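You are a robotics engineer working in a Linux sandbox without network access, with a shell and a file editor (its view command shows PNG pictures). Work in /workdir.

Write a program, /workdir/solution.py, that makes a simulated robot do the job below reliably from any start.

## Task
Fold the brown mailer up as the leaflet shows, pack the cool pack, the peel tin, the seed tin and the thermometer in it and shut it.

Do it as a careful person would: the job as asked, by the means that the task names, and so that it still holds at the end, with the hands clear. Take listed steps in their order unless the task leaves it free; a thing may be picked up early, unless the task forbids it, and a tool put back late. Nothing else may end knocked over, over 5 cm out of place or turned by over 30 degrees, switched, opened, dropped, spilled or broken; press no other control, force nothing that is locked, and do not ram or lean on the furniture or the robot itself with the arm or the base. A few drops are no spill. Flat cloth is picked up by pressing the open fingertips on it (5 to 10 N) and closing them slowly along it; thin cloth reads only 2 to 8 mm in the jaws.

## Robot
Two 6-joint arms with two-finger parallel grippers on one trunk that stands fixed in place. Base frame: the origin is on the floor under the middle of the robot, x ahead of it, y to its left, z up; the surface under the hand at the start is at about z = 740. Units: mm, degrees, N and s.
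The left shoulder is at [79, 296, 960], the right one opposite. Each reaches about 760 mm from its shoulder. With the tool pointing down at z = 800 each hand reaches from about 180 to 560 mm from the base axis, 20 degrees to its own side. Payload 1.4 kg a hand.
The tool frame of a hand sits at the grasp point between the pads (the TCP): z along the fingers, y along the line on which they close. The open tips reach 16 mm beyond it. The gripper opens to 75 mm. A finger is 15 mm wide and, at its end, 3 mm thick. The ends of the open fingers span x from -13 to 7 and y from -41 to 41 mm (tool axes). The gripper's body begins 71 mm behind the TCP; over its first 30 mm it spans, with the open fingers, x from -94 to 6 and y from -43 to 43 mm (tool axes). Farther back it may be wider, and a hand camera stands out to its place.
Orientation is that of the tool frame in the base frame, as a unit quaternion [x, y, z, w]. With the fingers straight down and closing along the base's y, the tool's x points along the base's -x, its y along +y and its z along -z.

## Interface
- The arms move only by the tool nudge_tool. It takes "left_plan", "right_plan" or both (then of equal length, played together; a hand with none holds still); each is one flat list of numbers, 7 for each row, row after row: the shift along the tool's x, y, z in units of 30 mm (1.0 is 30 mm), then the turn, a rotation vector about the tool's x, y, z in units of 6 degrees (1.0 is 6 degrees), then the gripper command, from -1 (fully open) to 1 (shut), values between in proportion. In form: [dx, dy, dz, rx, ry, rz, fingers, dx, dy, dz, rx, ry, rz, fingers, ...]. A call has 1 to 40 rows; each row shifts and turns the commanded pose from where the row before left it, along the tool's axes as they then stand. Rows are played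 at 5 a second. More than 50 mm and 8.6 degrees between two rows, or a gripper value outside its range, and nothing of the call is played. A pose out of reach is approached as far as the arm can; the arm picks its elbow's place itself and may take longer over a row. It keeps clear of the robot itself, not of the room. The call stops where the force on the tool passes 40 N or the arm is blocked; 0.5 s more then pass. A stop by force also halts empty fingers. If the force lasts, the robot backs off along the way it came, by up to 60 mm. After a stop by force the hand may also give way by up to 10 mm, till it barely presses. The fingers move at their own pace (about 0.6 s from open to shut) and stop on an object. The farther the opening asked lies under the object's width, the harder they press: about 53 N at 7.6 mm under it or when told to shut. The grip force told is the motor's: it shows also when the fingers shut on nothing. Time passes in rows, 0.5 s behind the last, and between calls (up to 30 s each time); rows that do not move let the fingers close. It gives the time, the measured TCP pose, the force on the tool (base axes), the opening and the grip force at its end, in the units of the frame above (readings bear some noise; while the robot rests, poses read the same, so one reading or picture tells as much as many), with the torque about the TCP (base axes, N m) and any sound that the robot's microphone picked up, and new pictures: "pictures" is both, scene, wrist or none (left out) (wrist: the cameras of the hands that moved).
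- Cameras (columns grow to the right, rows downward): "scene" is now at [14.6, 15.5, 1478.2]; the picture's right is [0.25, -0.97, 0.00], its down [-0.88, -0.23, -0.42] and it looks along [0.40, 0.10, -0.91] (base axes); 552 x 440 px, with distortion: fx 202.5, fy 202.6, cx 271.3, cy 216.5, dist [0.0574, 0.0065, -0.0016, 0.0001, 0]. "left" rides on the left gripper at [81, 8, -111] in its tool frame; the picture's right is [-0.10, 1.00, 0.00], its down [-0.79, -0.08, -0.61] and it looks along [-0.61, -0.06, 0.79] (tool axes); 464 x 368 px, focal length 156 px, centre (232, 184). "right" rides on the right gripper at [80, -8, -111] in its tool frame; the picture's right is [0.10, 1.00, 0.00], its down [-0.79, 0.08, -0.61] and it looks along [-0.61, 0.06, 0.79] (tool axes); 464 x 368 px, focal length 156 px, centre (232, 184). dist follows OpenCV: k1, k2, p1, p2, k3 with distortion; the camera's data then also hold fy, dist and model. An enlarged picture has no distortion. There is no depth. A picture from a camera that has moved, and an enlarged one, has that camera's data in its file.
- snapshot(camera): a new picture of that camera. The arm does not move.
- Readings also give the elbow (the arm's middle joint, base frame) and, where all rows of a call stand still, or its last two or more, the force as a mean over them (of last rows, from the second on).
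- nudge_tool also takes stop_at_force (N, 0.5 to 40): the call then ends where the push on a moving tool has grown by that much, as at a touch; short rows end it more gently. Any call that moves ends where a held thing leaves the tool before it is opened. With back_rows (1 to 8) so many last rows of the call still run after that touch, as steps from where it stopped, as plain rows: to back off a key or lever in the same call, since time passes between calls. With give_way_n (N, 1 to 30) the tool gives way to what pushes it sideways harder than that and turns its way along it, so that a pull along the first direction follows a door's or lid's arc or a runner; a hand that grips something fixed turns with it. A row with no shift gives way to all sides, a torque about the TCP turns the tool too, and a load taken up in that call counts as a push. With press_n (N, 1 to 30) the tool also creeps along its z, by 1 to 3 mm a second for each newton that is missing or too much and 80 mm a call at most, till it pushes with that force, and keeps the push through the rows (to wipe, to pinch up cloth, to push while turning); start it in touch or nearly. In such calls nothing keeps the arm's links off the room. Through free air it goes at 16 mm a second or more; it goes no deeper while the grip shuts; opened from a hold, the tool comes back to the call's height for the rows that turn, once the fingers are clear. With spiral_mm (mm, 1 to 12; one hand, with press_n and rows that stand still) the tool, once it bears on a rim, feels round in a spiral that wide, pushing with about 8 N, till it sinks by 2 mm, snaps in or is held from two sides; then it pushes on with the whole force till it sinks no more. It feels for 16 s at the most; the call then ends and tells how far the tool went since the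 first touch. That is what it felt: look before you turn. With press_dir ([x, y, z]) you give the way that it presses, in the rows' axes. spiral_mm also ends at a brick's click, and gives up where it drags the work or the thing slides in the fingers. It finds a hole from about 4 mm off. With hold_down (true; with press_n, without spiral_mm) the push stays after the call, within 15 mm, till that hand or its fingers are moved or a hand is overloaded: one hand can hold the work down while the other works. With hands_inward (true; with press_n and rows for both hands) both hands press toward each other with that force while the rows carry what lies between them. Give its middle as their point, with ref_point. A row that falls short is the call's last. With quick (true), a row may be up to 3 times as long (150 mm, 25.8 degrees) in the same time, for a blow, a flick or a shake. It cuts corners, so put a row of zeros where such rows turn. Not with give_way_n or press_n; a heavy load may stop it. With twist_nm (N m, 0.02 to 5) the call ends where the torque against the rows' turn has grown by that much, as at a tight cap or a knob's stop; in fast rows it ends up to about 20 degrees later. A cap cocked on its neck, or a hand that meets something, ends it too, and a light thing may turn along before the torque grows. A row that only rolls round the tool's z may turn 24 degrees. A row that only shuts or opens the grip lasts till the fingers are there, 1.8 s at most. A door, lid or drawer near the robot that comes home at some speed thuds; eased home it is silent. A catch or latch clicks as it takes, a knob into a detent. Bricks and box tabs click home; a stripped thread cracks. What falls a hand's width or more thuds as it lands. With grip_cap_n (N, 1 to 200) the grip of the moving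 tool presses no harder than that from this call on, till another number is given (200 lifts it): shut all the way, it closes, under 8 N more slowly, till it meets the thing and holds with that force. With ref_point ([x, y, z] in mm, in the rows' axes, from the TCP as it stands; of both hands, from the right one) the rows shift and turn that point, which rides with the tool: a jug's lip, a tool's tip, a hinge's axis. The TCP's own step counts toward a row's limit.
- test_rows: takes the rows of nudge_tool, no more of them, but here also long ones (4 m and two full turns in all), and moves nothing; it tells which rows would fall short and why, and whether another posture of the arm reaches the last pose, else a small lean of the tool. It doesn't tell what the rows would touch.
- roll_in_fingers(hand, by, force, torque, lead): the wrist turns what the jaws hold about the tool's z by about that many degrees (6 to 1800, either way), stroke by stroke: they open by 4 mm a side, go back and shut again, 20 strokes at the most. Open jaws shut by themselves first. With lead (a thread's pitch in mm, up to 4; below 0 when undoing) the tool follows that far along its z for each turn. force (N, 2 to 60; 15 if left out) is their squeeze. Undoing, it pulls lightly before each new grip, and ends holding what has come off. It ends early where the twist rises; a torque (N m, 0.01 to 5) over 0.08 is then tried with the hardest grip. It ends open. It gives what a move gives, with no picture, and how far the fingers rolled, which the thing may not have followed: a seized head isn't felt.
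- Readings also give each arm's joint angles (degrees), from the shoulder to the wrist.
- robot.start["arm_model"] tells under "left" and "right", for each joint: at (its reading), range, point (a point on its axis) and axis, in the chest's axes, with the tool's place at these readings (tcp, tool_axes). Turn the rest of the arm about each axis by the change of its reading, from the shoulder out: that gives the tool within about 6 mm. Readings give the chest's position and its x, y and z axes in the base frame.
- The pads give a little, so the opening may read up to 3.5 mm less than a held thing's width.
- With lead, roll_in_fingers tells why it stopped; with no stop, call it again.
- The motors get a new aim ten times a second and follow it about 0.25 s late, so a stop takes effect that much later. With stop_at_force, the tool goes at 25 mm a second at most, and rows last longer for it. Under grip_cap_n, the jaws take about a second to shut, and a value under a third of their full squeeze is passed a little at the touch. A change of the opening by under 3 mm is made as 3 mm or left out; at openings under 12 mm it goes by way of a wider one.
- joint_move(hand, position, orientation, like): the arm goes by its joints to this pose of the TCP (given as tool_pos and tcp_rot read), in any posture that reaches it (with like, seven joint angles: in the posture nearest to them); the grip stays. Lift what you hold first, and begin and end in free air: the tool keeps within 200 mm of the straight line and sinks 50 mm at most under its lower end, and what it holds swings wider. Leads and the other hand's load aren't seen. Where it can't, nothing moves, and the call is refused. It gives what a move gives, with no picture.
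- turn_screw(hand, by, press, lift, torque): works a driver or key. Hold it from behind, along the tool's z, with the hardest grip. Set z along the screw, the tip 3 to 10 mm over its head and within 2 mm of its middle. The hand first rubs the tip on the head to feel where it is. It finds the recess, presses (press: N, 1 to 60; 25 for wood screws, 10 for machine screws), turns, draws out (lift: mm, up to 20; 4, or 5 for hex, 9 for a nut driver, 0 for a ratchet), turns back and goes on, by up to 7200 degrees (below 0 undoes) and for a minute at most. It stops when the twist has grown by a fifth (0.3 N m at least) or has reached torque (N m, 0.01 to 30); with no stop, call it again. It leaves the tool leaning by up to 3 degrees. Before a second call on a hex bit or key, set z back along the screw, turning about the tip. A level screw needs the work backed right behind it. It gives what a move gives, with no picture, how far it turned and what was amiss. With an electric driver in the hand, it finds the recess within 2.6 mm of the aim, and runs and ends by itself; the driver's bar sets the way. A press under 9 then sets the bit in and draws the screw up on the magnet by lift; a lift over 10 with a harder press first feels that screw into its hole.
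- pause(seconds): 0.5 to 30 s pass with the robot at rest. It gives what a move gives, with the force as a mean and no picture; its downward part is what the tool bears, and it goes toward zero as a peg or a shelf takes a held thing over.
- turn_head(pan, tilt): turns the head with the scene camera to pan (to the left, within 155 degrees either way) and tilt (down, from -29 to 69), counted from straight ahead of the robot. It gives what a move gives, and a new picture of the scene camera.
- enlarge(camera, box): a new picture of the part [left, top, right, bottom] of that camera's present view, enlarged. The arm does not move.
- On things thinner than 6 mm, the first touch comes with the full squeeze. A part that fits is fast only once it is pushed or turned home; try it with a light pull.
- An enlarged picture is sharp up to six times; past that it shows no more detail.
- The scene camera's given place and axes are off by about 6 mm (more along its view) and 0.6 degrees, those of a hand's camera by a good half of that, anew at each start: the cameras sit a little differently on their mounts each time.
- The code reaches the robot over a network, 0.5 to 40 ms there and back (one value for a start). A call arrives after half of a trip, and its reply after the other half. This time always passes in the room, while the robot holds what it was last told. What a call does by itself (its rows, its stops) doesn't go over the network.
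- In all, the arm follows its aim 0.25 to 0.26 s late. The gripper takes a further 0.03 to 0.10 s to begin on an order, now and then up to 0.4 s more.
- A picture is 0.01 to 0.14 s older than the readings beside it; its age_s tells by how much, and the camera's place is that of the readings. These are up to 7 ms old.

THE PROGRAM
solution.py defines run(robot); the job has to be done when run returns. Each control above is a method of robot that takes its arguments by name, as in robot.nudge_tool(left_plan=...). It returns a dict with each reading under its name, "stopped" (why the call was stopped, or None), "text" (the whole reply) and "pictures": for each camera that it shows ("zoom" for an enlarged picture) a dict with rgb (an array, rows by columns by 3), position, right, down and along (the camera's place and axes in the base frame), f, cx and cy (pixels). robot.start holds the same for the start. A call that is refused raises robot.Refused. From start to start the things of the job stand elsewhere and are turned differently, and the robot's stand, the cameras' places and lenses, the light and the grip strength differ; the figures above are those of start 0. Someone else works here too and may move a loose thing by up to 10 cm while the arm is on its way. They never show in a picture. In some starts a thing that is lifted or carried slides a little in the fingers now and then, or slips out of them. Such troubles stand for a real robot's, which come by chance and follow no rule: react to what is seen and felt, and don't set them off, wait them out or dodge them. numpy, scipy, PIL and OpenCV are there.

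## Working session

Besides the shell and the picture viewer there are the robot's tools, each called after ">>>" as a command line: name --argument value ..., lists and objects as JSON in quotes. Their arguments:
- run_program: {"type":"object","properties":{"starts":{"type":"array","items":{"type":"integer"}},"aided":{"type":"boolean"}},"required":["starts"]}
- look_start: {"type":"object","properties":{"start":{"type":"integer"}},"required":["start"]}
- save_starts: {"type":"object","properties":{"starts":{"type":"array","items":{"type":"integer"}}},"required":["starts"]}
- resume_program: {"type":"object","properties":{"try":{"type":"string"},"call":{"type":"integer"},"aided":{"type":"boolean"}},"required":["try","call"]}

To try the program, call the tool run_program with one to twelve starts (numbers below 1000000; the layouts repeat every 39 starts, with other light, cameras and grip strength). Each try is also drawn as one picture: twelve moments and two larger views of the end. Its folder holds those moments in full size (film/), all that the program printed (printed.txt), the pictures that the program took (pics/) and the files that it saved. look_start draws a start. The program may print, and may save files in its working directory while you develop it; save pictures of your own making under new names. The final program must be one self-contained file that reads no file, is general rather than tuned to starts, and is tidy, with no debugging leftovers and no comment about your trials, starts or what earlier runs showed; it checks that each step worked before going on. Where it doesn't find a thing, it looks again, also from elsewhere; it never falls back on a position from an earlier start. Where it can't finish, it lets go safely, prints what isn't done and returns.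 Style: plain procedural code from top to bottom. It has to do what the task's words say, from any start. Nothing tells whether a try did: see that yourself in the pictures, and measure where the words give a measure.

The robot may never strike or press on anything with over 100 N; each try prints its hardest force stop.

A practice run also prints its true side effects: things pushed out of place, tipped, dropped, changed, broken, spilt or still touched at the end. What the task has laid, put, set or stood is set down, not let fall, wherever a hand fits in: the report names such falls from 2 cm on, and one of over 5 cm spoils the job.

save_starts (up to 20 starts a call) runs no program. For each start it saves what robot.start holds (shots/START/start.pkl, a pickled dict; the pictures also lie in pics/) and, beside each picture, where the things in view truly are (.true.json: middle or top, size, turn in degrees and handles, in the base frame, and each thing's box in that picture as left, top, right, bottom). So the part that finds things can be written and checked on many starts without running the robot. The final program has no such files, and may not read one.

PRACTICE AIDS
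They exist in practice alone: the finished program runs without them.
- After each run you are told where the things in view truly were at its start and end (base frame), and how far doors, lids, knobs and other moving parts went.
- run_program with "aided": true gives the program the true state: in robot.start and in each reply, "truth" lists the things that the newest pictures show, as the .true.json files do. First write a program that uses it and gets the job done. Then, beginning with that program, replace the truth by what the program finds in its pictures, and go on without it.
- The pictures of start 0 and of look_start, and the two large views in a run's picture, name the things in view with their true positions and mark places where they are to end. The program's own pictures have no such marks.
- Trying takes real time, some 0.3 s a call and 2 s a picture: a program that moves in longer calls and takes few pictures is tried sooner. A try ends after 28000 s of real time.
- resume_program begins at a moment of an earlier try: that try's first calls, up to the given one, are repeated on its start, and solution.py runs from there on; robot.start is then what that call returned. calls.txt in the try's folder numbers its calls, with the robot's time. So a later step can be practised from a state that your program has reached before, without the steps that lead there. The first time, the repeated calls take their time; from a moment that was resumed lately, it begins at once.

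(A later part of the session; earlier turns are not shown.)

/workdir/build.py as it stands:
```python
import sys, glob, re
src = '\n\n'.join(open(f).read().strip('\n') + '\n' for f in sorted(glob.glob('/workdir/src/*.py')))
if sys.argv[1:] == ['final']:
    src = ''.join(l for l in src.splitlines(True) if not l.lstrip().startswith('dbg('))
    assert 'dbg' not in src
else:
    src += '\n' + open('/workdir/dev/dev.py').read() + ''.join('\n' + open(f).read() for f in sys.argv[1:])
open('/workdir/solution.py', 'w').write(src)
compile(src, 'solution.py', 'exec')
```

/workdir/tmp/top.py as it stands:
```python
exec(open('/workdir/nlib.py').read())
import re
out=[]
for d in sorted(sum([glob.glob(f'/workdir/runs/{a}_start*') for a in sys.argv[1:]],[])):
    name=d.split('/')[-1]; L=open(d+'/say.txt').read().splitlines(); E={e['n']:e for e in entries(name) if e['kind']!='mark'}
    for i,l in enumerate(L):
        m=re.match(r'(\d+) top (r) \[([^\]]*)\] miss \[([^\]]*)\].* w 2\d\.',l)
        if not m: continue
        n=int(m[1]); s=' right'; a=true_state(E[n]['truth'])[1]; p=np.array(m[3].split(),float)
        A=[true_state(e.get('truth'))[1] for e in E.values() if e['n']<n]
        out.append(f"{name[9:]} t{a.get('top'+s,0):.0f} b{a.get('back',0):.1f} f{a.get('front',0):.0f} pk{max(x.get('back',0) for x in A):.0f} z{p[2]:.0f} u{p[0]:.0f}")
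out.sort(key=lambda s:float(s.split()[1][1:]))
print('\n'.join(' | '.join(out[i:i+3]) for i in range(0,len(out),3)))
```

View /workdir/tmp/m.png

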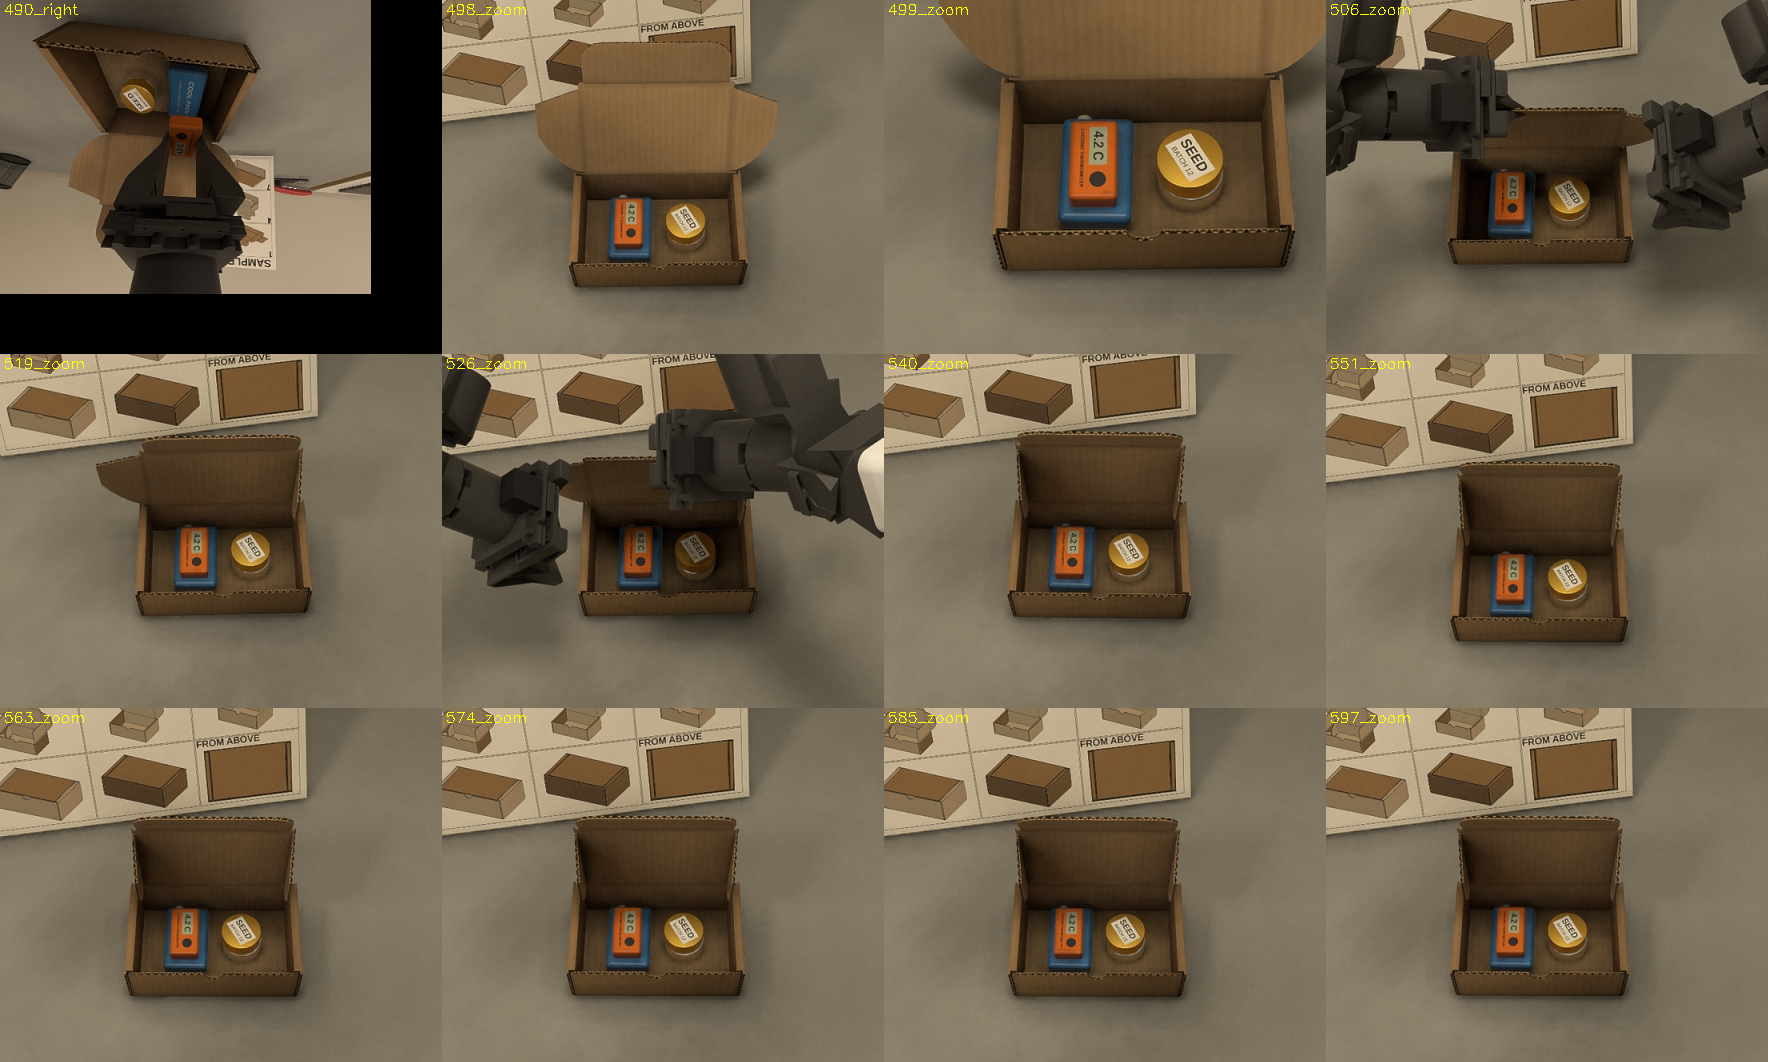

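```bash
cd /workdir && python3 build.py && sed -n 88,294p src/c_arm.py
```

```text
def where(hand):
    """The hand's true pose."""
    q = inverse(hand, reading(hand))[0]
    return true_pose(hand, G[hand]['errors'], q, weight_torques(hand, q))


def width(hand):
    return G['reply'][hand + '_grip_width']


# ---------------------------------------------------------------- moving
# A goal holds a hand's pose T, the point of the tool that does the work, the force F there and the opening w.

def call(name, **arguments):
    try:
        reply = getattr(G['robot'], name)(**arguments)
    except G['robot'].Refused as why:
        for hand in SIDE:
            take_stock(hand)
        raise Stopped(why) from None
    if 'left_tool_pos' in reply:
        G['reply'] = reply
    dbg(log(name, reply, args=arguments))
    return reply


def axes(z, x):
    """Tool axes with the fingers along z and the camera's side as near to x as can be."""
    z = np.array(z, float) / norm(z)
    x = x - z * (z @ x)
    return np.array([x / norm(x), np.cross(z, x) / norm(x), z]).T


def aim(lean, toward):
    """Fingers leant from straight down toward an azimuth, the camera trailing."""
    return rot(UP, toward) @ rot([0, -1, 0], lean) @ np.diag([-1, 1, -1])


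def lowest(R):
    """The lowest point of the shut fingertips."""
    corners = np.array([(x, y, 16) for x in (-6, 6.5) for y in (-3, 3)])
    return corners[corners @ R[2] < (corners @ R[2]).min() + 1].mean(0)


def goal(R, p, point=TIP, F=(0, 0, 0), w=0):
    point = np.array(point, float)
    return dict(T=pose(R, p - R @ point), point=point, F=np.array(F, float), w=w)


def moved(g, T):
    return dict(g, T=T @ g['T'], F=T[:3, :3] @ g['F'])


def at_mailer(*arguments, **named):
    """A goal given in the mailer's frame."""
    return moved(goal(*arguments, **named), G['B'])


def stay(hand, **changes):
    return dict(G[hand]['goal'], **changes)


def drawn_back(g, mm, up=0):
    return dict(moved(g, shift(up * UP - mm * g['T'][:3, 2])), F=np.zeros(3))


def take_stock(hand):
    """After a stop the robot aims the hand at where it is."""
    G[hand].update(goal=stay(hand, T=where(hand), F=np.zeros(3)), sent=reading(hand), q=inverse(hand, reading(hand))[0])


def in_reach(hand, g):
    """The goal, tilted about its working point by the least that brings it within the arm's range."""
    p = xf(g['T'], g['point'])

    def spare(T):
        return min(room(hand, T) + 2, room(hand, forward(hand, joints_for(hand, T))[0]))

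    for tilt in range(0, 41, 2):
        turns = [rot([cs(a), sn(a), 0], tilt) for a in range(0, 360 if tilt else 1, 45)]
        T = max((pose(R, p - R @ p) @ g['T'] for R in turns), key=spare)
        if spare(T) > 2:
            dbg(tilt and say('TILTED', hand, tilt))
            return dict(g, T=T)
    raise Stopped('out of reach')


def blend(hand, a, b, t, by_joints):
    g = {k: a[k] + t * (b[k] - a[k]) for k in ('point', 'F', 'w')}
    if by_joints and t < 1:
        qa, qb = inverse(hand, a['T'])[0], inverse(hand, b['T'])[0]
        return in_reach(hand, dict(g, T=forward(hand, qa + t * (qb - qa))[0]))
    return dict(g, T=between(a['T'] @ shift(a['point']), b['T'] @ shift(b['point']), t) @ shift(-g['point']))


def command(hand, g):
    """The pose to ask for so that the goal comes true, in spite of the joints' errors, softness and friction."""
    arm, q = G[hand], joints_for(hand, g['T'])
    T, P, A = forward(hand, q)
    torques = (np.cross((xf(T, g['point']) - P) / 1e3, g['F']) * A).sum(1)
    arm.update(trailing=np.clip(arm['trailing'] + (q - arm['q']) / .4, -1, 1), q=q)
    return forward(hand, q + torques / STIFFNESS + PLAY * arm['trailing'])[0]


def rows_to(goals, mm, deg, by_joints):
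    """The rows that take each hand from its last goal to the one given."""
    rows = {hand: [] for hand in goals}
    steps = max(max(*gap(stay(h)['T'], g['T']) / (mm, deg), norm(g['F'] - stay(h)['F']) / 8, 1) for h, g in goals.items())
    for t in np.linspace(0, 1, int(np.ceil(steps)) + 1)[1:]:
        now = {h: blend(h, stay(h), g, t, by_joints) for h, g in goals.items()}
        asked = {h: command(h, g) for h, g in now.items()}
        parts = int(max(max(gap(G[h]['sent'], T) / (48, 8.4)) for h, T in asked.items())) + 1
        for h, T in asked.items():
            poses = [between(G[h]['sent'], T, k / parts) for k in range(parts + 1)]
            for D in (inv(A) @ B for A, B in zip(poses, poses[1:])):
                rows[h].append([*D[:3, 3] / 30, *np.degrees(rotvec(D[:3, :3])) / 6, np.clip(1 - now[h]['w'] / 37.5, -1, 1)])
            G[h]['sent'] = T
    for h, g in goals.items():
        G[h]['goal'] = g
    return rows


def drive(ways, mm=30, deg=7, settle=0, by_joints=False, carrying=False, jolts=0, **options):
    """Takes the hands through their goals together, so many mm and degrees a row.

    Raises Stopped at a stop; but it goes on where card merely leaves the fingers, after so many jolts,
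    and once where a way by the joints falls short.
    """
    ways = {h: [in_reach(h, g) for g in (way if isinstance(way, list) else [way])] for h, way in ways.items()}
    pressing = {h: stay(h) for h in SIDE if h not in ways and norm(stay(h)['F'])}
    rows, ends = {h: [] for h in ways}, []
    for i in range(max(map(len, ways.values()))):
        for h, more in rows_to({h: way[min(i, len(way) - 1)] for h, way in ways.items()}, mm, deg, by_joints).items():
            rows[h] += more
        ends.append(len(rows[h]))
    rows = {h: r + [[0] * 6 + r[-1][6:]] * settle for h, r in rows.items()}
    for first in range(0, ends[-1] + settle, 40):
        reply = call('nudge_tool', **{h + '_plan': np.ravel(r[first:first + 40]).tolist() for h, r in rows.items()}, **options)
        why = reply['stopped'] or ''
        short = [h for h in ways if h + ' hand out of reach' in reply['text']]
        for h in SIDE if why else short:
            take_stock(h)
        row = re.search(r'row (\d+)', why)
        detour = short and by_joints and not why and jolts == 0
        if 'left the tool' in why and not carrying and jolts > -12 or why and jolts > 0 or detour:
            done = np.searchsorted(ends, first + (int(row[1]) if row else 40))
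            rest = {h: way[min(done, len(way) - 1):] for h, way in ways.items()}
            return drive({**rest, **pressing}, mm, deg, settle, by_joints, jolts=jolts - 1, **options)
        if why or short:
            raise Stopped(why or 'out of reach')


def travel(ways, **options):
    drive(ways, 42, 7.5, by_joints=True, **options)


def bear(hand, newtons):
    """Corrects the hand's height until it presses down that hard; returns by how much."""
    total = 0
    for _ in range(3):
        excess = G['reply'][hand + '_contact_force'][2] - newtons
        if abs(excess) > 3.5 and excess * total >= 0:  # not to and fro: the joints' friction turns round with the hand
            rise = np.clip(excess / 3, -4, 4)
            drive({hand: moved(stay(hand), shift(rise * UP))})
            total += rise
    return total


def above(g, height):
    """The goal with the fingertips lifted to that height over the table."""
    return dict(moved(g, shift((TABLE + height - xf(g['T'], TIP)[2]) * UP)), F=np.zeros(3))


def home(hand, w=75, out=310):
    return goal(aim(20, (out - 390) * .44 * SIDE[hand]), [295, out * SIDE[hand], 890], w=w)


def go_home(*hands, out=310):
    """Takes the hands out of the head camera's view of the work."""
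    travel({h: home(h, stay(h)['w'], out) for h in hands or SIDE})
    for h in hands or SIDE:  # rows add up from the robot's own aim, which stops and shortfalls change: set it anew
        T = G[h]['sent']
        call('joint_move', hand=h, position=T[:3, 3].tolist(), like=G['reply'][h + '_joint angles'],
             orientation=Rotation.from_matrix(T[:3, :3]).as_quat().tolist())


def withdraw():
    """After a mishap: lets go, and draws the hands back and up and home; tells whether they got there."""
    order = sorted(SIDE, key=lambda h: width(h) < 1)  # a shut hand may be holding the mailer down, and leaves last
    low = [h for h in order if gap(stay(h)['T'], home(h)['T'])[0] > 60]
    for h in low:
        with suppress(Stopped):
            drive({h: stay(h, F=np.zeros(3), w=max(width(h) + 12, stay(h)['w'], 40) * (width(h) > 1))}, settle=2, grip_cap_n=200)
    for back, up, apart in (60, 15, 0), (60, 15, 8), (20, 70, 20), (0, 120, 40):
        for h in list(low):
            with suppress(Stopped):
                g = moved(drawn_back(stay(h), back, up), shift([0, apart * SIDE[h], 0]))
                drive({h: [g, above(g, max(150, xf(g['T'], TIP)[2] - TABLE))]})
                low.remove(h)
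        with suppress(Stopped):
            if not low:
                go_home()
                return True
        low = low or list(order)
    return False
```

>>> run_program --starts '[207,211]' --aided true

```text
start 207: the program ran to its end; ended at 1105 s after 619 calls; force stops 1, the hardest at 40 N; side effects: none; picture: runs/130_start207/film.png
truly, at the start (base frame, mm): brown mailer middle [412.0, 41.0, 741.0], turned -83.0 degrees; cool pack middle [376.0, 435.0, 749.0], turned 27.0 degrees; brown mailer inside top [416.0, 41.0, 743.0], turned -83.0 degrees; peel tin middle [421.0, 339.0, 749.0], turned -118.0 degrees; seed tin middle [645.0, -131.0, 749.0], turned -58.0 degrees; thermometer middle [468.0, -254.0, 748.0], turned 27.0 degrees; brown mailer left front ear middle [314.0, 144.0, 741.0], turned to -0.0 degrees (shut 90.0, open 0.0); brown mailer left outer wall middle [396.0, 162.0, 741.0], turned to -0.0 degrees (shut 90.0, open 0.0); brown mailer left wall top middle [392.0, 194.0, 741.0], turned to 0.0 degrees (shut 90.0, open 0.0); brown mailer left inner wall middle [388.0, 226.0, 741.0], turned to 0.0 degrees (shut 90.0, open 0.0); brown mailer front wall middle [328.0, 30.0, 741.0], turned to 0.0 degrees (shut 90.0, open 0.0); brown mailer left back ear middle [481.0, 165.0, 741.0], turned to 0.0 degrees (shut 90.0, open 0.0); brown mailer back wall middle [497.0, 52.0, 741.0], turned to -0.0 degrees (shut 90.0, open 0.0); brown mailer right front ear middle [343.0, -84.0, 741.0], turned to -0.0 degrees (shut 90.0, open 0.0); brown mailer right outer wall middle [428.0, -81.0, 741.0], turned to -0.0 degrees (shut 90.0, open 0.0); brown mailer left lid wing middle [568.0, 165.0, 741.0], turned to 0.0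 degrees (shut 90.0, open 0.0)
truly, at the end (base frame, mm): brown mailer middle [400.0, 17.0, 741.0], turned -89.0 degrees; brown mailer left wall top middle [398.0, 107.0, 799.0], turned to 93.0 degrees (shut 90.0, open 0.0); brown mailer left front ear middle [366.0, 106.0, 770.0], turned to 89.5 degrees (shut 90.0, open 0.0); brown mailer left outer wall middle [398.0, 110.0, 771.0], turned to 89.5 degrees (shut 90.0, open 0.0); brown mailer left inner wall middle [398.0, 103.0, 771.0], turned to 86.2 degrees (shut 90.0, open 0.0); brown mailer left lid wing middle [398.0, 98.0, 776.0], turned to 92.3 degrees (shut 90.0, open 0.0); brown mailer right wall top middle [402.0, -74.0, 800.0], turned to 89.1 degrees (shut 90.0, open 0.0); brown mailer right front ear middle [370.0, -74.0, 770.0], turned to 89.5 degrees (shut 90.0, open 0.0); brown mailer right outer wall middle [402.0, -77.0, 771.0], turned to 89.5 degrees (shut 90.0, open 0.0); brown mailer right inner wall middle [402.0, -70.0, 771.0], turned to 90.2 degrees (shut 90.0, open 0.0); brown mailer right lid wing middle [402.0, -64.0, 776.0], turned to 93.6 degrees (shut 90.0, open 0.0); brown mailer front wall middle [343.0, 15.0, 770.0], turned to 89.1 degrees (shut 90.0, open 0.0); brown mailer tuck flap middle [346.0, 15.0, 769.0], turned to 88.4 degrees (shut 90.0, open 0.0); brown mailer lid middle [400.0, 17.0, 797.0], turned to 91.1 degrees (shut 90.0, open 0.0); brown mailer back wall middle [456.0, 18.0, 771.0], turned to 91.3 degrees (shut 90.0, open 0.0)
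truly, parts that move: brown mailer left front ear turns from 90 (shut) to 0 (open) degrees: -0 at the start, -32.8 to 147.7 on the way, 89.5 at the end; brown mailer left outer wall turns from 90 (shut) to 0 (open) degrees: -0 at the start, -0.7 to 90.5 on the way, 89.5 at the end; brown mailer left wall top turns from 90 (shut) to 0 (open) degrees: 0 at the start, -2.4 to 99 on the way, 93 at the end; brown mailer left inner wall turns from 90 (shut) to 0 (open) degrees: 0 at the start, 0 to 110.8 on the way, 86.2 at the end; brown mailer front wall turns from 90 (shut) to 0 (open) degrees: 0 at the start, -0.1 to 148 on the way, 89.1 at the end; brown mailer left back ear turns from 90 (shut) to 0 (open) degrees: 0 at the start, -44.5 to 143.5 on the way, 89.5 at the end; brown mailer back wall turns from 90 (shut) to 0 (open) degrees: -0 at the start, -0.1 to 152.5 on the way, 91.3 at the end; brown mailer right front ear turns from 90 (shut) to 0 (open) degrees: -0 at the start, -32.8 to 147 on the way, 89.5 at the end
138 AGAIN sliding the blank into place
146 AGAIN sliding the blank into place
219 AGAIN lifting the tuck flap
358 STOPPED stopped in row 8 (right hand): the held thing left the tool; the commanded pose 
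388 AGAIN lifting the left inner wall
419 STOPPED stopped in row 1 (right hand): the force on the tool passed its limit at 40 N (t
419 FAILED folding the left side wall stopped in row 1 (right hand): the force on the tool passed its limit at 40 N (the readings are from after the stop); the commanded pose is now the measured one
427 AGAIN folding the left side wall
435 STOPPED stopped in row 7 (left hand): the held thing left the tool; the commanded pose i
The mailer is folded, packed and shut.

start 211: the program ran to its end; ended at 964 s after 527 calls; force stops 0; side effects: none; picture: runs/130_start211/film.png
truly, at the start (base frame, mm): brown mailer middle [311.0, 61.0, 741.0], turned -9.0 degrees; cool pack middle [257.0, 406.0, 749.0], turned 79.0 degrees; brown mailer inside top [312.0, 65.0, 743.0], turned -9.0 degrees; peel tin middle [392.0, 409.0, 749.0], turned 61.0 degrees; seed tin middle [265.0, -302.0, 749.0], turned -75.0 degrees; thermometer middle [327.0, -138.0, 748.0], turned -161.0 degrees; brown mailer front wall middle [299.0, -24.0, 741.0], turned to 0.0 degrees (shut 90.0, open 0.0); brown mailer lid middle [336.0, 228.0, 741.0], turned to -0.0 degrees (shut 90.0, open 0.0); brown mailer tuck flap middle [348.0, 308.0, 741.0], turned to -0.0 degrees (shut 90.0, open 0.0); brown mailer left lid wing middle [234.0, 244.0, 741.0], turned to 0.0 degrees (shut 90.0, open 0.0); brown mailer left front ear middle [185.0, -6.0, 741.0], turned to -0.0 degrees (shut 90.0, open 0.0); brown mailer back wall middle [324.0, 145.0, 741.0], turned to -0.0 degrees (shut 90.0, open 0.0); brown mailer left back ear middle [210.0, 161.0, 741.0], turned to 0.0 degrees (shut 90.0, open 0.0); brown mailer right lid wing middle [439.0, 214.0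, 741.0], turned to 0.0 degrees (shut 90.0, open 0.0); brown mailer right front ear middle [412.0, -40.0, 741.0], turned to -0.0 degrees (shut 90.0, open 0.0); brown mailer left outer wall middle [190.0, 79.0, 741.0], turned to -0.0 degrees (shut 90.0, open 0.0)
truly, at the end (base frame, mm): brown mailer middle [414.0, 14.0, 741.0], turned -89.0 degrees; brown mailer left wall top middle [413.0, 104.0, 799.0], turned to 92.7 degrees (shut 90.0, open 0.0); brown mailer left front ear middle [381.0, 103.0, 770.0], turned to 89.5 degrees (shut 90.0, open 0.0); brown mailer left outer wall middle [413.0, 107.0, 771.0], turned to 89.5 degrees (shut 90.0, open 0.0); brown mailer left inner wall middle [413.0, 100.0, 771.0], turned to 86.6 degrees (shut 90.0, open 0.0); brown mailer left lid wing middle [413.0, 94.0, 776.0], turned to 94.1 degrees (shut 90.0, open 0.0); brown mailer right wall top middle [415.0, -77.0, 799.0], turned to 92.0 degrees (shut 90.0, open 0.0); brown mailer right front ear middle [383.0, -77.0, 770.0], turned to 89.5 degrees (shut 90.0, open 0.0); brown mailer right outer wall middle [415.0, -80.0, 771.0], turned to 89.5 degrees (shut 90.0, open 0.0); brown mailer right inner wall middle [415.0, -73.0, 771.0], turned to 87.3 degrees (shut 90.0, open 0.0); brown mailer right lid wing middle [415.0, -66.0, 776.0], turned to 94.9 degrees (shut 90.0, open 0.0); brown mailer front wall middle [357.0, 13.0, 770.0], turned to 89.1 degrees (shut 90.0, open 0.0); brown mailer tuck flap middle [360.0, 13.0, 769.0], turned to 88.5 degrees (shut 90.0, open 0.0); brown mailer lid middle [414.0, 14.0, 797.0], turned to 91.1 degrees (shut 90.0, open 0.0); brown mailer back wall middle [469.0, 14.0, 771.0], turned to 91.3 degrees (shut 90.0, open 0.0)
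truly, parts that move: brown mailer front wall turns from 90 (shut) to 0 (open) degrees: 0 at the start, -0.2 to 152.9 on the way, 89.1 at the end; brown mailer lid turns from 90 (shut) to 0 (open) degrees: -0 at the start, -55.3 to 91.1 on the way, 91.1 at the end; brown mailer tuck flap turns from 90 (shut) to 0 (open) degrees: -0 at the start, -0 to 127 on the way, 88.5 at the end; brown mailer left lid wing turns from 90 (shut) to 0 (open) degrees: 0 at the start, 0 to 159.1 on the way, 94.1 at the end; brown mailer left front ear turns from 90 (shut) to 0 (open) degrees: -0 at the start, -51.8 to 147.3 on the way, 89.5 at the end; brown mailer back wall turns from 90 (shut) to 0 (open) degrees: -0 at the start, -0.3 to 154.3 on the way, 91.3 at the end; brown mailer left back ear turns from 90 (shut) to 0 (open) degrees: 0 at the start, -51.3 to 145.8 on the way, 89.5 at the end; brown mailer right lid wing turns from 90 (shut) to 0 (open) degrees: 0 at the start, -6.8 to 164.4 on the way, 94.9 at the end
304 STOPPED stopped in row 8 (right hand): the held thing left the tool; the commanded pose 
348 STOPPED stopped in row 8 (left hand): the held thing left the tool; the commanded pose i
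The mailer is folded, packed and shut.
```

```bash
cd /workdir && cat > solution.py <<'E'
def run(robot):
    print(robot.start.get('stopped'))
    print(robot.start.get('text')[:1500])
E
sed -n 486,496p runs/129_start211/calls.txt
```

```text
486 886.2 s joint_move
487 887.0 s joint_move
488 887.0 s enlarge
489 895.1 s nudge_tool
490 896.7 s nudge_tool
491 898.4 s nudge_tool
492 899.9 s nudge_tool
493 901.1 s nudge_tool
494 902.6 s nudge_tool
495 904.0 s nudge_tool
496 906.6 s nudge_tool
```

>>> resume_program --try "129_start211" --call 492 --aided true

```text
start 211: the program ran to its end; ended at 900 s after 0 calls; force stops 0; side effects: none; picture: runs/131_start211/film.png
truly, at the start (base frame, mm): brown mailer middle [311.0, 61.0, 741.0], turned -9.0 degrees; cool pack middle [257.0, 406.0, 749.0], turned 79.0 degrees; brown mailer inside top [312.0, 65.0, 743.0], turned -9.0 degrees; peel tin middle [392.0, 409.0, 749.0], turned 61.0 degrees; seed tin middle [265.0, -302.0, 749.0], turned -75.0 degrees; thermometer middle [327.0, -138.0, 748.0], turned -161.0 degrees; brown mailer front wall middle [299.0, -24.0, 741.0], turned to 0.0 degrees (shut 90.0, open 0.0); brown mailer lid middle [336.0, 228.0, 741.0], turned to -0.0 degrees (shut 90.0, open 0.0); brown mailer tuck flap middle [348.0, 308.0, 741.0], turned to -0.0 degrees (shut 90.0, open 0.0); brown mailer left lid wing middle [234.0, 244.0, 741.0], turned to 0.0 degrees (shut 90.0, open 0.0); brown mailer left front ear middle [185.0, -6.0, 741.0], turned to -0.0 degrees (shut 90.0, open 0.0); brown mailer back wall middle [324.0, 145.0, 741.0], turned to -0.0 degrees (shut 90.0, open 0.0); brown mailer left back ear middle [210.0, 161.0, 741.0], turned to 0.0 degrees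 (shut 90.0, open 0.0); brown mailer right lid wing middle [439.0, 214.0, 741.0], turned to 0.0 degrees (shut 90.0, open 0.0); brown mailer right front ear middle [412.0, -40.0, 741.0], turned to -0.0 degrees (shut 90.0, open 0.0); brown mailer left outer wall middle [190.0, 79.0, 741.0], turned to -0.0 degrees (shut 90.0, open 0.0)
truly, at the end (base frame, mm): brown mailer middle [406.0, 5.0, 741.0], turned -90.0 degrees; cool pack middle [416.0, 37.0, 752.0], turned -1.0 degrees; brown mailer inside top [410.0, 5.0, 743.0], turned -90.0 degrees; peel tin middle [412.0, -28.0, 752.0], turned 61.0 degrees; seed tin middle [413.0, -26.0, 770.0], turned -151.0 degrees; thermometer middle [413.0, 38.0, 769.0], turned -180.0 degrees; brown mailer left front ear middle [374.0, 95.0, 769.0], turned to 89.5 degrees (shut 90.0, open 0.0); brown mailer left wall top middle [406.0, 95.0, 799.0], turned to 92.2 degrees (shut 90.0, open 0.0); brown mailer left inner wall middle [406.0, 91.0, 771.0], turned to 87.1 degrees (shut 90.0, open 0.0); brown mailer left outer wall middle [406.0, 98.0, 771.0], turned to 89.5 degrees (shut 90.0, open 0.0); brown mailer tuck flap middle [446.0, 5.0, 932.0], turned to 22.7 degrees (shut 90.0, open 0.0); brown mailer front wall middle [349.0, 5.0, 770.0], turned to 89.7 degrees (shut 90.0, open 0.0); brown mailer lid middle [459.0, 5.0, 854.0], turned to 2.7 degrees (shut 90.0, open 0.0); brown mailer left back ear middle [437.0, 95.0, 769.0], turned to 89.5 degrees (shut 90.0, open 0.0); brown mailer left lid wing middle [438.0, 85.0, 854.0], turned to 95.0 degrees (shut 90.0, open 0.0); brown mailer right lid wing middle [438.0, -75.0, 854.0], turned to 95.0 degrees (shut 90.0, open 0.0)
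truly, parts that move: brown mailer front wall turns from 90 (shut) to 0 (open) degrees: 0 at the start, -0.2 to 149.4 on the way, 89.7 at the end; brown mailer lid turns from 90 (shut) to 0 (open) degrees: -0 at the start, -55.2 to 14.1 on the way, 2.7 at the end; brown mailer tuck flap turns from 90 (shut) to 0 (open) degrees: -0 at the start, -0 to 45.1 on the way, 22.7 at the end; brown mailer left lid wing turns from 90 (shut) to 0 (open) degrees: 0 at the start, 0 to 159.3 on the way, 95 at the end; brown mailer left front ear turns from 90 (shut) to 0 (open) degrees: -0 at the start, -38.8 to 146.4 on the way, 89.5 at the end; brown mailer back wall turns from 90 (shut) to 0 (open) degrees: -0 at the start, -0.4 to 154.2 on the way, 90.2 at the end; brown mailer left back ear turns from 90 (shut) to 0 (open) degrees: 0 at the start, -50.9 to 144.4 on the way, 89.5 at the end; brown mailer right lid wing turns from 90 (shut) to 0 (open) degrees: 0 at the start, -6.2 to 160.8 on the way, 95 at the end
None
time: 899.9
left_tool_pos: [351.1, 64.7, 793.5]
left_tcp_rot: [0.664, 0.662, -0.23, 0.26]
left_contact_force: [0.6, -1.4, 0.6]
left_mean force: [-0.32, 0.14, 2.17]
left_ft_torque: [0.08, 0.09, 0.04]
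left_grip_width: 39.6
left_finger_force: 0.1
left_joint angles: [29.5, 23.5, 0.0, 128.1, 3.3, 56.9, -53.1]
left_elbow: [169.0, 238.0, 1202.1]
right_tool_pos: [504.1, -20.0, 931.0]
right_tcp_rot: [0.673, -0.65, -0.164, -0.312]
right_contact_force: [-3.1, -1.9, 0.4]
right_mean force: [-3.22, -1.9, 0.71]
right_ft_torque: [-0.02, 0.02, 0.06]
right_grip_width: 0.0
right_finger_force: 44.3
right_joint angles: [27.0, 34.6, 0.0, 76.0, 38.2, 61.3, -56.8]
right_elbow: [211.0, -223.0, 1176.9]
left joints allow a turn about the tool's z of: [60.0, -180.0]
chest position: [0.1, -0.1, 960.0]
chest axes: [[1.0, 0.0, 0.0], [0.0, 1.0, 0.0], [0.0, 0.0, 1.0]]
head pan, tilt: [0.0, 60.0]
```

>>> resume_program --try "129_start207" --call 131 --aided true

```text
start 207: the program ran to its end; ended at 157 s after 0 calls; force stops 0; side effects: none; picture: runs/132_start207/film.png
truly, at the start (base frame, mm): brown mailer middle [412.0, 41.0, 741.0], turned -83.0 degrees; cool pack middle [376.0, 435.0, 749.0], turned 27.0 degrees; brown mailer inside top [416.0, 41.0, 743.0], turned -83.0 degrees; peel tin middle [421.0, 339.0, 749.0], turned -118.0 degrees; seed tin middle [645.0, -131.0, 749.0], turned -58.0 degrees; thermometer middle [468.0, -254.0, 748.0], turned 27.0 degrees; brown mailer left front ear middle [314.0, 144.0, 741.0], turned to -0.0 degrees (shut 90.0, open 0.0); brown mailer left outer wall middle [396.0, 162.0, 741.0], turned to -0.0 degrees (shut 90.0, open 0.0); brown mailer left wall top middle [392.0, 194.0, 741.0], turned to 0.0 degrees (shut 90.0, open 0.0); brown mailer left inner wall middle [388.0, 226.0, 741.0], turned to 0.0 degrees (shut 90.0, open 0.0); brown mailer front wall middle [328.0, 30.0, 741.0], turned to 0.0 degrees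 (shut 90.0, open 0.0); brown mailer left back ear middle [481.0, 165.0, 741.0], turned to 0.0 degrees (shut 90.0, open 0.0); brown mailer back wall middle [497.0, 52.0, 741.0], turned to -0.0 degrees (shut 90.0, open 0.0); brown mailer right front ear middle [343.0, -84.0, 741.0], turned to -0.0 degrees (shut 90.0, open 0.0); brown mailer right outer wall middle [428.0, -81.0, 741.0], turned to -0.0 degrees (shut 90.0, open 0.0); brown mailer left lid wing middle [568.0, 165.0, 741.0], turned to 0.0 degrees (shut 90.0, open 0.0)
truly, at the end (base frame, mm): brown mailer middle [412.0, 41.0, 741.0], turned -83.0 degrees; cool pack middle [376.0, 435.0, 749.0], turned 27.0 degrees; brown mailer inside top [416.0, 41.0, 743.0], turned -83.0 degrees; peel tin middle [503.0, 398.0, 749.0], turned -118.0 degrees; seed tin middle [687.0, -65.0, 749.0], turned -57.0 degrees; thermometer middle [419.0, -400.0, 748.0], turned 0.0 degrees; brown mailer right lid wing middle [594.0, -40.0, 741.0], turned to 0.0 degrees (shut 90.0, open 0.0); brown mailer tuck flap middle [660.0, 73.0, 741.0], turned to -0.0 degrees (shut 90.0, open 0.0); brown mailer lid middle [580.0, 63.0, 741.0], turned to -0.0 degrees (shut 90.0, open 0.0); brown mailer right back ear middle [510.0, -62.0, 741.0], turned to 0.0 degrees (shut 90.0, open 0.0); leaflet middle [834.0, 31.0, 873.0], turned -88.0 degrees; brown mailer back wall middle [497.0, 52.0, 741.0], turned to -0.0 degrees (shut 90.0, open 0.0); brown mailer right wall top middle [432.0, -113.0, 741.0], turned to 0.0 degrees (shut 90.0, open 0.0); brown mailer right outer wall middle [428.0, -81.0, 741.0], turned to -0.0 degrees (shut 90.0, open 0.0); brown mailer right inner wall middle [436.0, -144.0, 741.0], turned to 0.0 degrees (shut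 90.0, open 0.0); brown mailer left lid wing middle [568.0, 165.0, 741.0], turned to 0.0 degrees (shut 90.0, open 0.0)
truly, parts that move: brown mailer left front ear turns from 90 (shut) to 0 (open) degrees: -0 at the start, -0 to -0 on the way, -0 at the end; brown mailer left outer wall turns from 90 (shut) to 0 (open) degrees: -0 at the start, -0 to -0 on the way, -0 at the end; brown mailer left wall top turns from 90 (shut) to 0 (open) degrees: 0 at the start, 0 to 0 on the way, 0 at the end; brown mailer left inner wall turns from 90 (shut) to 0 (open) degrees: 0 at the start, 0 to 0 on the way, 0 at the end; brown mailer front wall turns from 90 (shut) to 0 (open) degrees: 0 at the start, 0 to 0 on the way, 0 at the end; brown mailer left back ear turns from 90 (shut) to 0 (open) degrees: 0 at the start, 0 to 0 on the way, 0 at the end; brown mailer back wall turns from 90 (shut) to 0 (open) degrees: -0 at the start, -0 to -0 on the way, -0 at the end; brown mailer right front ear turns from 90 (shut) to 0 (open) degrees: -0 at the start, -0 to -0 on the way, -0 at the end
None
time: 156.9
left_tool_pos: [289.2, 459.8, 905.9]
left_tcp_rot: [-0.251, 0.954, 0.047, 0.156]
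left_contact_force: [-2.7, -2.5, -0.2]
left_mean force: [-3.05, -2.28, -0.85]
left_ft_torque: [0.02, -0.02, -0.02]
left_grip_width: 74.9
left_finger_force: 0.1
left_joint angles: [-34.7, -3.6, 0.0, 124.9, 40.1, 89.0, -5.0]
left_elbow: [63.1, 302.1, 1222.8]
right_tool_pos: [685.2, -68.1, 779.2]
right_tcp_rot: [-0.133, 0.898, 0.045, 0.417]
right_contact_force: [-2.1, -0.1, 2.5]
right_mean force: [-2.15, -0.46, 2.44]
right_ft_torque: [-0.04, 0.07, -0.02]
right_grip_width: 74.2
right_finger_force: 0.0
right_joint angles: [21.5, 72.3, 0.0, 47.8, 10.5, 95.3, 2.3]
right_elbow: [313.0, -200.1, 1040.0]
left joints allow a turn about the tool's z of: [120.0, -130.0]
chest position: [0.1, -0.0, 959.9]
chest axes: [[1.0, 0.0, 0.0], [0.0, 1.0, 0.0], [0.0, 0.0, 1.0]]
head pan, tilt: [0.0, 60.0]
```

```bash
cd /workdir && python3 build.py final && cat nlib.py | head -60; sed -n 1,72p src/d_sight.py | grep -v '^$' | cut -c1-150; sed -n 96,152p src/d_sight.py | grep -v '^$'; sed -n 193,198p src/d_sight.py; cat runs/129_start211/pics/540_zoom.json
```

```text
import glob
for f in sorted(glob.glob('/workdir/src/*.py')) + ['/workdir/dev/dev.py']: exec(compile(open(f).read(), f, 'exec'))
exec(open('/workdir/top.py').read().split("if __name__")[0])
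DRY = True
class Replay:
    """Serves the logged replies in order."""
    def __init__(s, name):
        s.name = name; s.E = {e['n']: e for e in entries(name) if e['kind'] != 'mark'}; s.start = s.get(min(s.E)); s.n = min(s.E)
    def get(s, n):
        e = {k: v for k, v in s.E[n].items() if k not in ('G', 'kind', 'n', 'args')}
        if len(e.get('pictures', {})) == 1: e['pictures'] = {next(iter(e['pictures'])): picture(s.name, s.E[n])}
        return e
    def __getattr__(s, a):
        def f(**k):
            s.n += 1
            while s.E[s.n]['kind'] != a: s.n += 1
            return s.get(s.n)
        return f
def at(name, n, E=None):
    """G as it was at a call, and that call's picture."""
    E = E or entries(name); L = [e for e in E if e['n'] <= n and e['kind'] != 'mark']
    G.update(L[-1]['G']); G['reply'] = [e for e in L if 'left_tool_pos' in e][-1]; TRUTH[:] = L[-1].get('truth') or []; LOG[0] = n + 1
    if not L[-1].get('pictures'): return
    p = picture(name, L[-1]); c = L[-1]['args']['camera']
    return dict(p, pose=camera(p) @ G['eye'] if c == 'scene' else where(c) @ mount(c, G[c]['errors']))
def draw(p, B, folds, im=None, col=(0, 255, 0)):
    im = p['rgb'][..., ::-1].copy() if im is None else im
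    for T, loop in zip(frames(folds).values(), LOOPS): cv2.polylines(im, [np.int32(project(p, xf(B @ T, loop)) * 16)], True, col, 1, cv2.LINE_AA, 4)
    return im
def montage(ims, cols, scale=1, out='/workdir/tmp/m.png'):
    h, w = max(i.shape[0] for i in ims), max(i.shape[1] for i in ims); ims = [cv2.copyMakeBorder(i, 0, h - i.shape[0], 0, w - i.shape[1], 0) for i in ims]
    ims += [ims[0] * 0] * (-len(ims) % cols)
    cv2.imwrite(out, cv2.resize(np.vstack([np.hstack(ims[i:i + cols]) for i in range(0, len(ims), cols)]), None, fx=scale, fy=scale, interpolation=cv2.INTER_AREA))
# ---------------------------------------------------------------- pictures
def camera(p):
    return pose(Rotation.from_matrix(np.transpose([p['right'], p['down'], p['along']])).as_matrix(), p['position'])
def project(p, X):
    """The pixels of points in a picture."""
    d = xf(inv(p['pose']), X)
    return d[..., :2] / np.maximum(d[..., 2:], 1) * p['f'] + [p['cx'] - .5, p['cy'] - .5]
def on_table(p):
    """The point of the table's plane that each pixel shows."""
    rows, cols = np.indices(p['rgb'].shape[:2]) + .5
    d = np.dstack([(cols - p['cx']) / p['f'], (rows - p['cy']) / p['f'], np.ones_like(cols)]) @ p['pose'][:3, :3].T
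    return p['pose'][:3, 3] + d * (TABLE - p['pose'][2, 3]) / np.minimum(d[..., 2:], -.01)
def zoom(centre, radius):
    """The head camera's picture of what lies within that radius of a point."""
    head = G['head']
    size = head['size']
    half = size * np.clip(head['f'] * radius / xf(inv(head['pose']), centre)[2] / size[0], 1 / 12, .49)
    middle = np.clip(project(head, centre), half, size - half)
    p = call('enlarge', camera='scene', box=[*(middle - half), *(middle + half)])['pictures']['zoom']
    return dict(p, pose=camera(p) @ G['eye'])
def overview():
    return zoom([430, 0, TABLE], 740)
def hand_view(hand):
    p = call('snapshot', camera=hand)['pictures'][hand]
    return dict(p, pose=where(hand) @ mount(hand, G[hand]['errors']))
def blur(image, px):
    return cv2.GaussianBlur(np.float32(image), (0, 0), px)
def sample(image, q):
    return map_coordinates(image, [q[..., 1], q[..., 0]], order=1)
def grid(*ranges):
    return np.stack(np.meshgrid(*ranges, indexing='ij'), -1).reshape(-1, len(ranges))
def tints(p):
    """Brightness, red against blue and green against both, as logarithms."""
    r, g, b = np.log(blur(p['rgb'], .7) + 4).transpose(2, 0, 1)
    return np.dstack([(r + g + b) / 3, r - b, g - (r + b) / 2])
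def arms_in(p):
    """The pixels in which an arm or the robot's stand may be."""
    mask = np.uint8(on_table(p)[..., 0] < 200)
    for hand in SIDE:
        T, P, _ = forward(hand, inverse(hand, reading(hand))[0])
        fingers, rod = xf(T, [[0, -25, -10], [0, 25, -10]]), xf(T, [[0, 0, -118], [85, 0, -114]])
        for a, b, r in (P[2], P[3], 55), (P[3], P[4], 60), (P[5], xf(T, [-44, 0, -70]), 64), (*fingers, 30), (*rod, 22):
            for c in np.linspace(a, b, 8):
                cv2.circle(mask, project(p, c).astype(int), int(r * p['f'] / max(xf(inv(p['pose']), c)[2], 60)), 1, -1)
    return mask > 0
def against_table(p):
    """The tints, counted from those of the bare table in the same picture."""
    t = tints(p)
    bare = (on_table(p)[..., 0] > G['edge'] + 6) & (abs(t[..., :2] - G['grey'][:2]) < [.7, .15]).all(2)
    return sample(image, project(p, placed(points, places))).mean(1)
def edge_strength(J, q, d):
    """How plain an edge is at the pixels q that runs in the directions d."""
    xx, xy, yy = (sample(j, q) for j in J)
    tx, ty = np.moveaxis(d, -1, 0) / (norm(d, axis=-1) + 1e-6)
    across, along = xx * ty * ty - 2 * xy * tx * ty + yy * tx * tx, xx * tx * tx + 2 * xy * tx * ty + yy * ty * ty
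    return np.sqrt(np.maximum(across - .3 * along, 0))
def edge_tensor(t):
    gx, gy = (cv2.Sobel(t[..., :2], -1, *d, scale=1 / 8) for d in ((1, 0), (0, 1)))
    return [blur((a * b).sum(2), 1.2) for a, b in ((gx, gx), (gx, gy), (gy, gy))]
# ---------------------------------------------------------------- finding the mailer and the angles of its creases
LOOPS = [np.array([(u, v, CARD / 2) for u, v in panel[3]]) for panel in PANELS.values()]
EDGE_AT = np.c_[EDGE, np.full(len(EDGE), CARD / 2), np.ones(len(EDGE))]
EDGE_ALONG = np.c_[-EDGE_OUT[:, 1], EDGE_OUT[:, 0], np.zeros((len(EDGE), 2))]
def card_points(folds, step=18):
    """Points spread over the card as it is folded."""
    P = grid(np.arange(-207, 208, step), np.arange(-108, 271, step), [CARD / 2])
    return np.concatenate([xf(F, P[panel_at(P[:, :2]) == i + 1]) for i, F in enumerate(frames(folds).values())])
def evidence(p):
    """What speaks for card at each pixel, the edges there, and whether the pixel is free of the arms."""
    t = against_table(p)
    brown = np.clip((t[..., 1] - .22) / .1, -1, 1)
    arms = cv2.morphologyEx(np.uint8((brown < -.3) & arms_in(p)), cv2.MORPH_OPEN, np.ones((5, 5)))
    known = 1 - blur(cv2.dilate(arms, np.ones((7, 7))), 1)
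    return brown * known * np.where(on_table(p)[..., 0] > G['edge'] + 6, 1, brown < 0), edge_tensor(t), known
def agreement(p, seen, B, folds):
    """How well the outline and the visible edges of the mailer, so placed and folded, match a picture."""
    brown, J, known = seen
    F = B @ np.array(list(frames(folds).values()))
    mask = np.zeros(brown.shape, np.uint8)
    for T, loop in zip(F, LOOPS):
        cv2.fillPoly(mask, [np.int32(project(p, xf(T, loop)) * 16)], 1, shift=4)
    X, D = (np.einsum('nij,nj->ni', F[EDGE_PANEL], A) for A in (EDGE_AT, EDGE_ALONG))
    eye, S = (inv(F) @ p['pose'][:, 3])[:, None, :3], X @ inv(F)[:, :3].transpose(0, 2, 1)
    t = (CARD / 2 - eye[..., 2]) / (S[..., 2] - eye[..., 2])
    met = panel_at(eye[..., :2] + t[..., None] * (S - eye)[..., :2]) == np.arange(1, len(F) + 1)[:, None]
    q = project(p, X[:, :3])
    d = project(p, (X + D)[:, :3]) - q
    weight = ~(met & (t < .995)).any(0) * sample(known, q) * np.where(EDGE_GAP > 1, 4, 1.2) * norm(d, axis=1)
    drawn = np.zeros(brown.shape, np.float32)
    np.add.at(drawn, tuple(np.clip(q[:, ::-1] + .5, 0, np.array(brown.shape) - 1).astype(int).T), weight)
    weight /= np.maximum(5 * sample(blur(drawn, 2), q), 1)  # an edge of the picture counts once, however many lie on it
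    return weight @ (np.tanh(edge_strength(J, q, d) / .09) - .4) + .15 * cv2.mean(brown, mask)[0] * cv2.countNonZero(mask)
def mailer_view():
    X = xf(G['B'], card_points(G['folds']))
    middle = (X.min(0) + X.max(0)) / 2
    return zoom(middle, 1.25 * norm(X - middle, axis=1).max() + 40)


{"position": [23.6, 0.0, 1484.6], "right": [-0.0004, -1.0, 0.0], "down": [-0.8656, 0.0003, -0.5007], "along": [0.5007, -0.0002, -0.8656], "f": 918.9, "cx": 281.2, "cy": 228.5, "age_s": 0.124}
```

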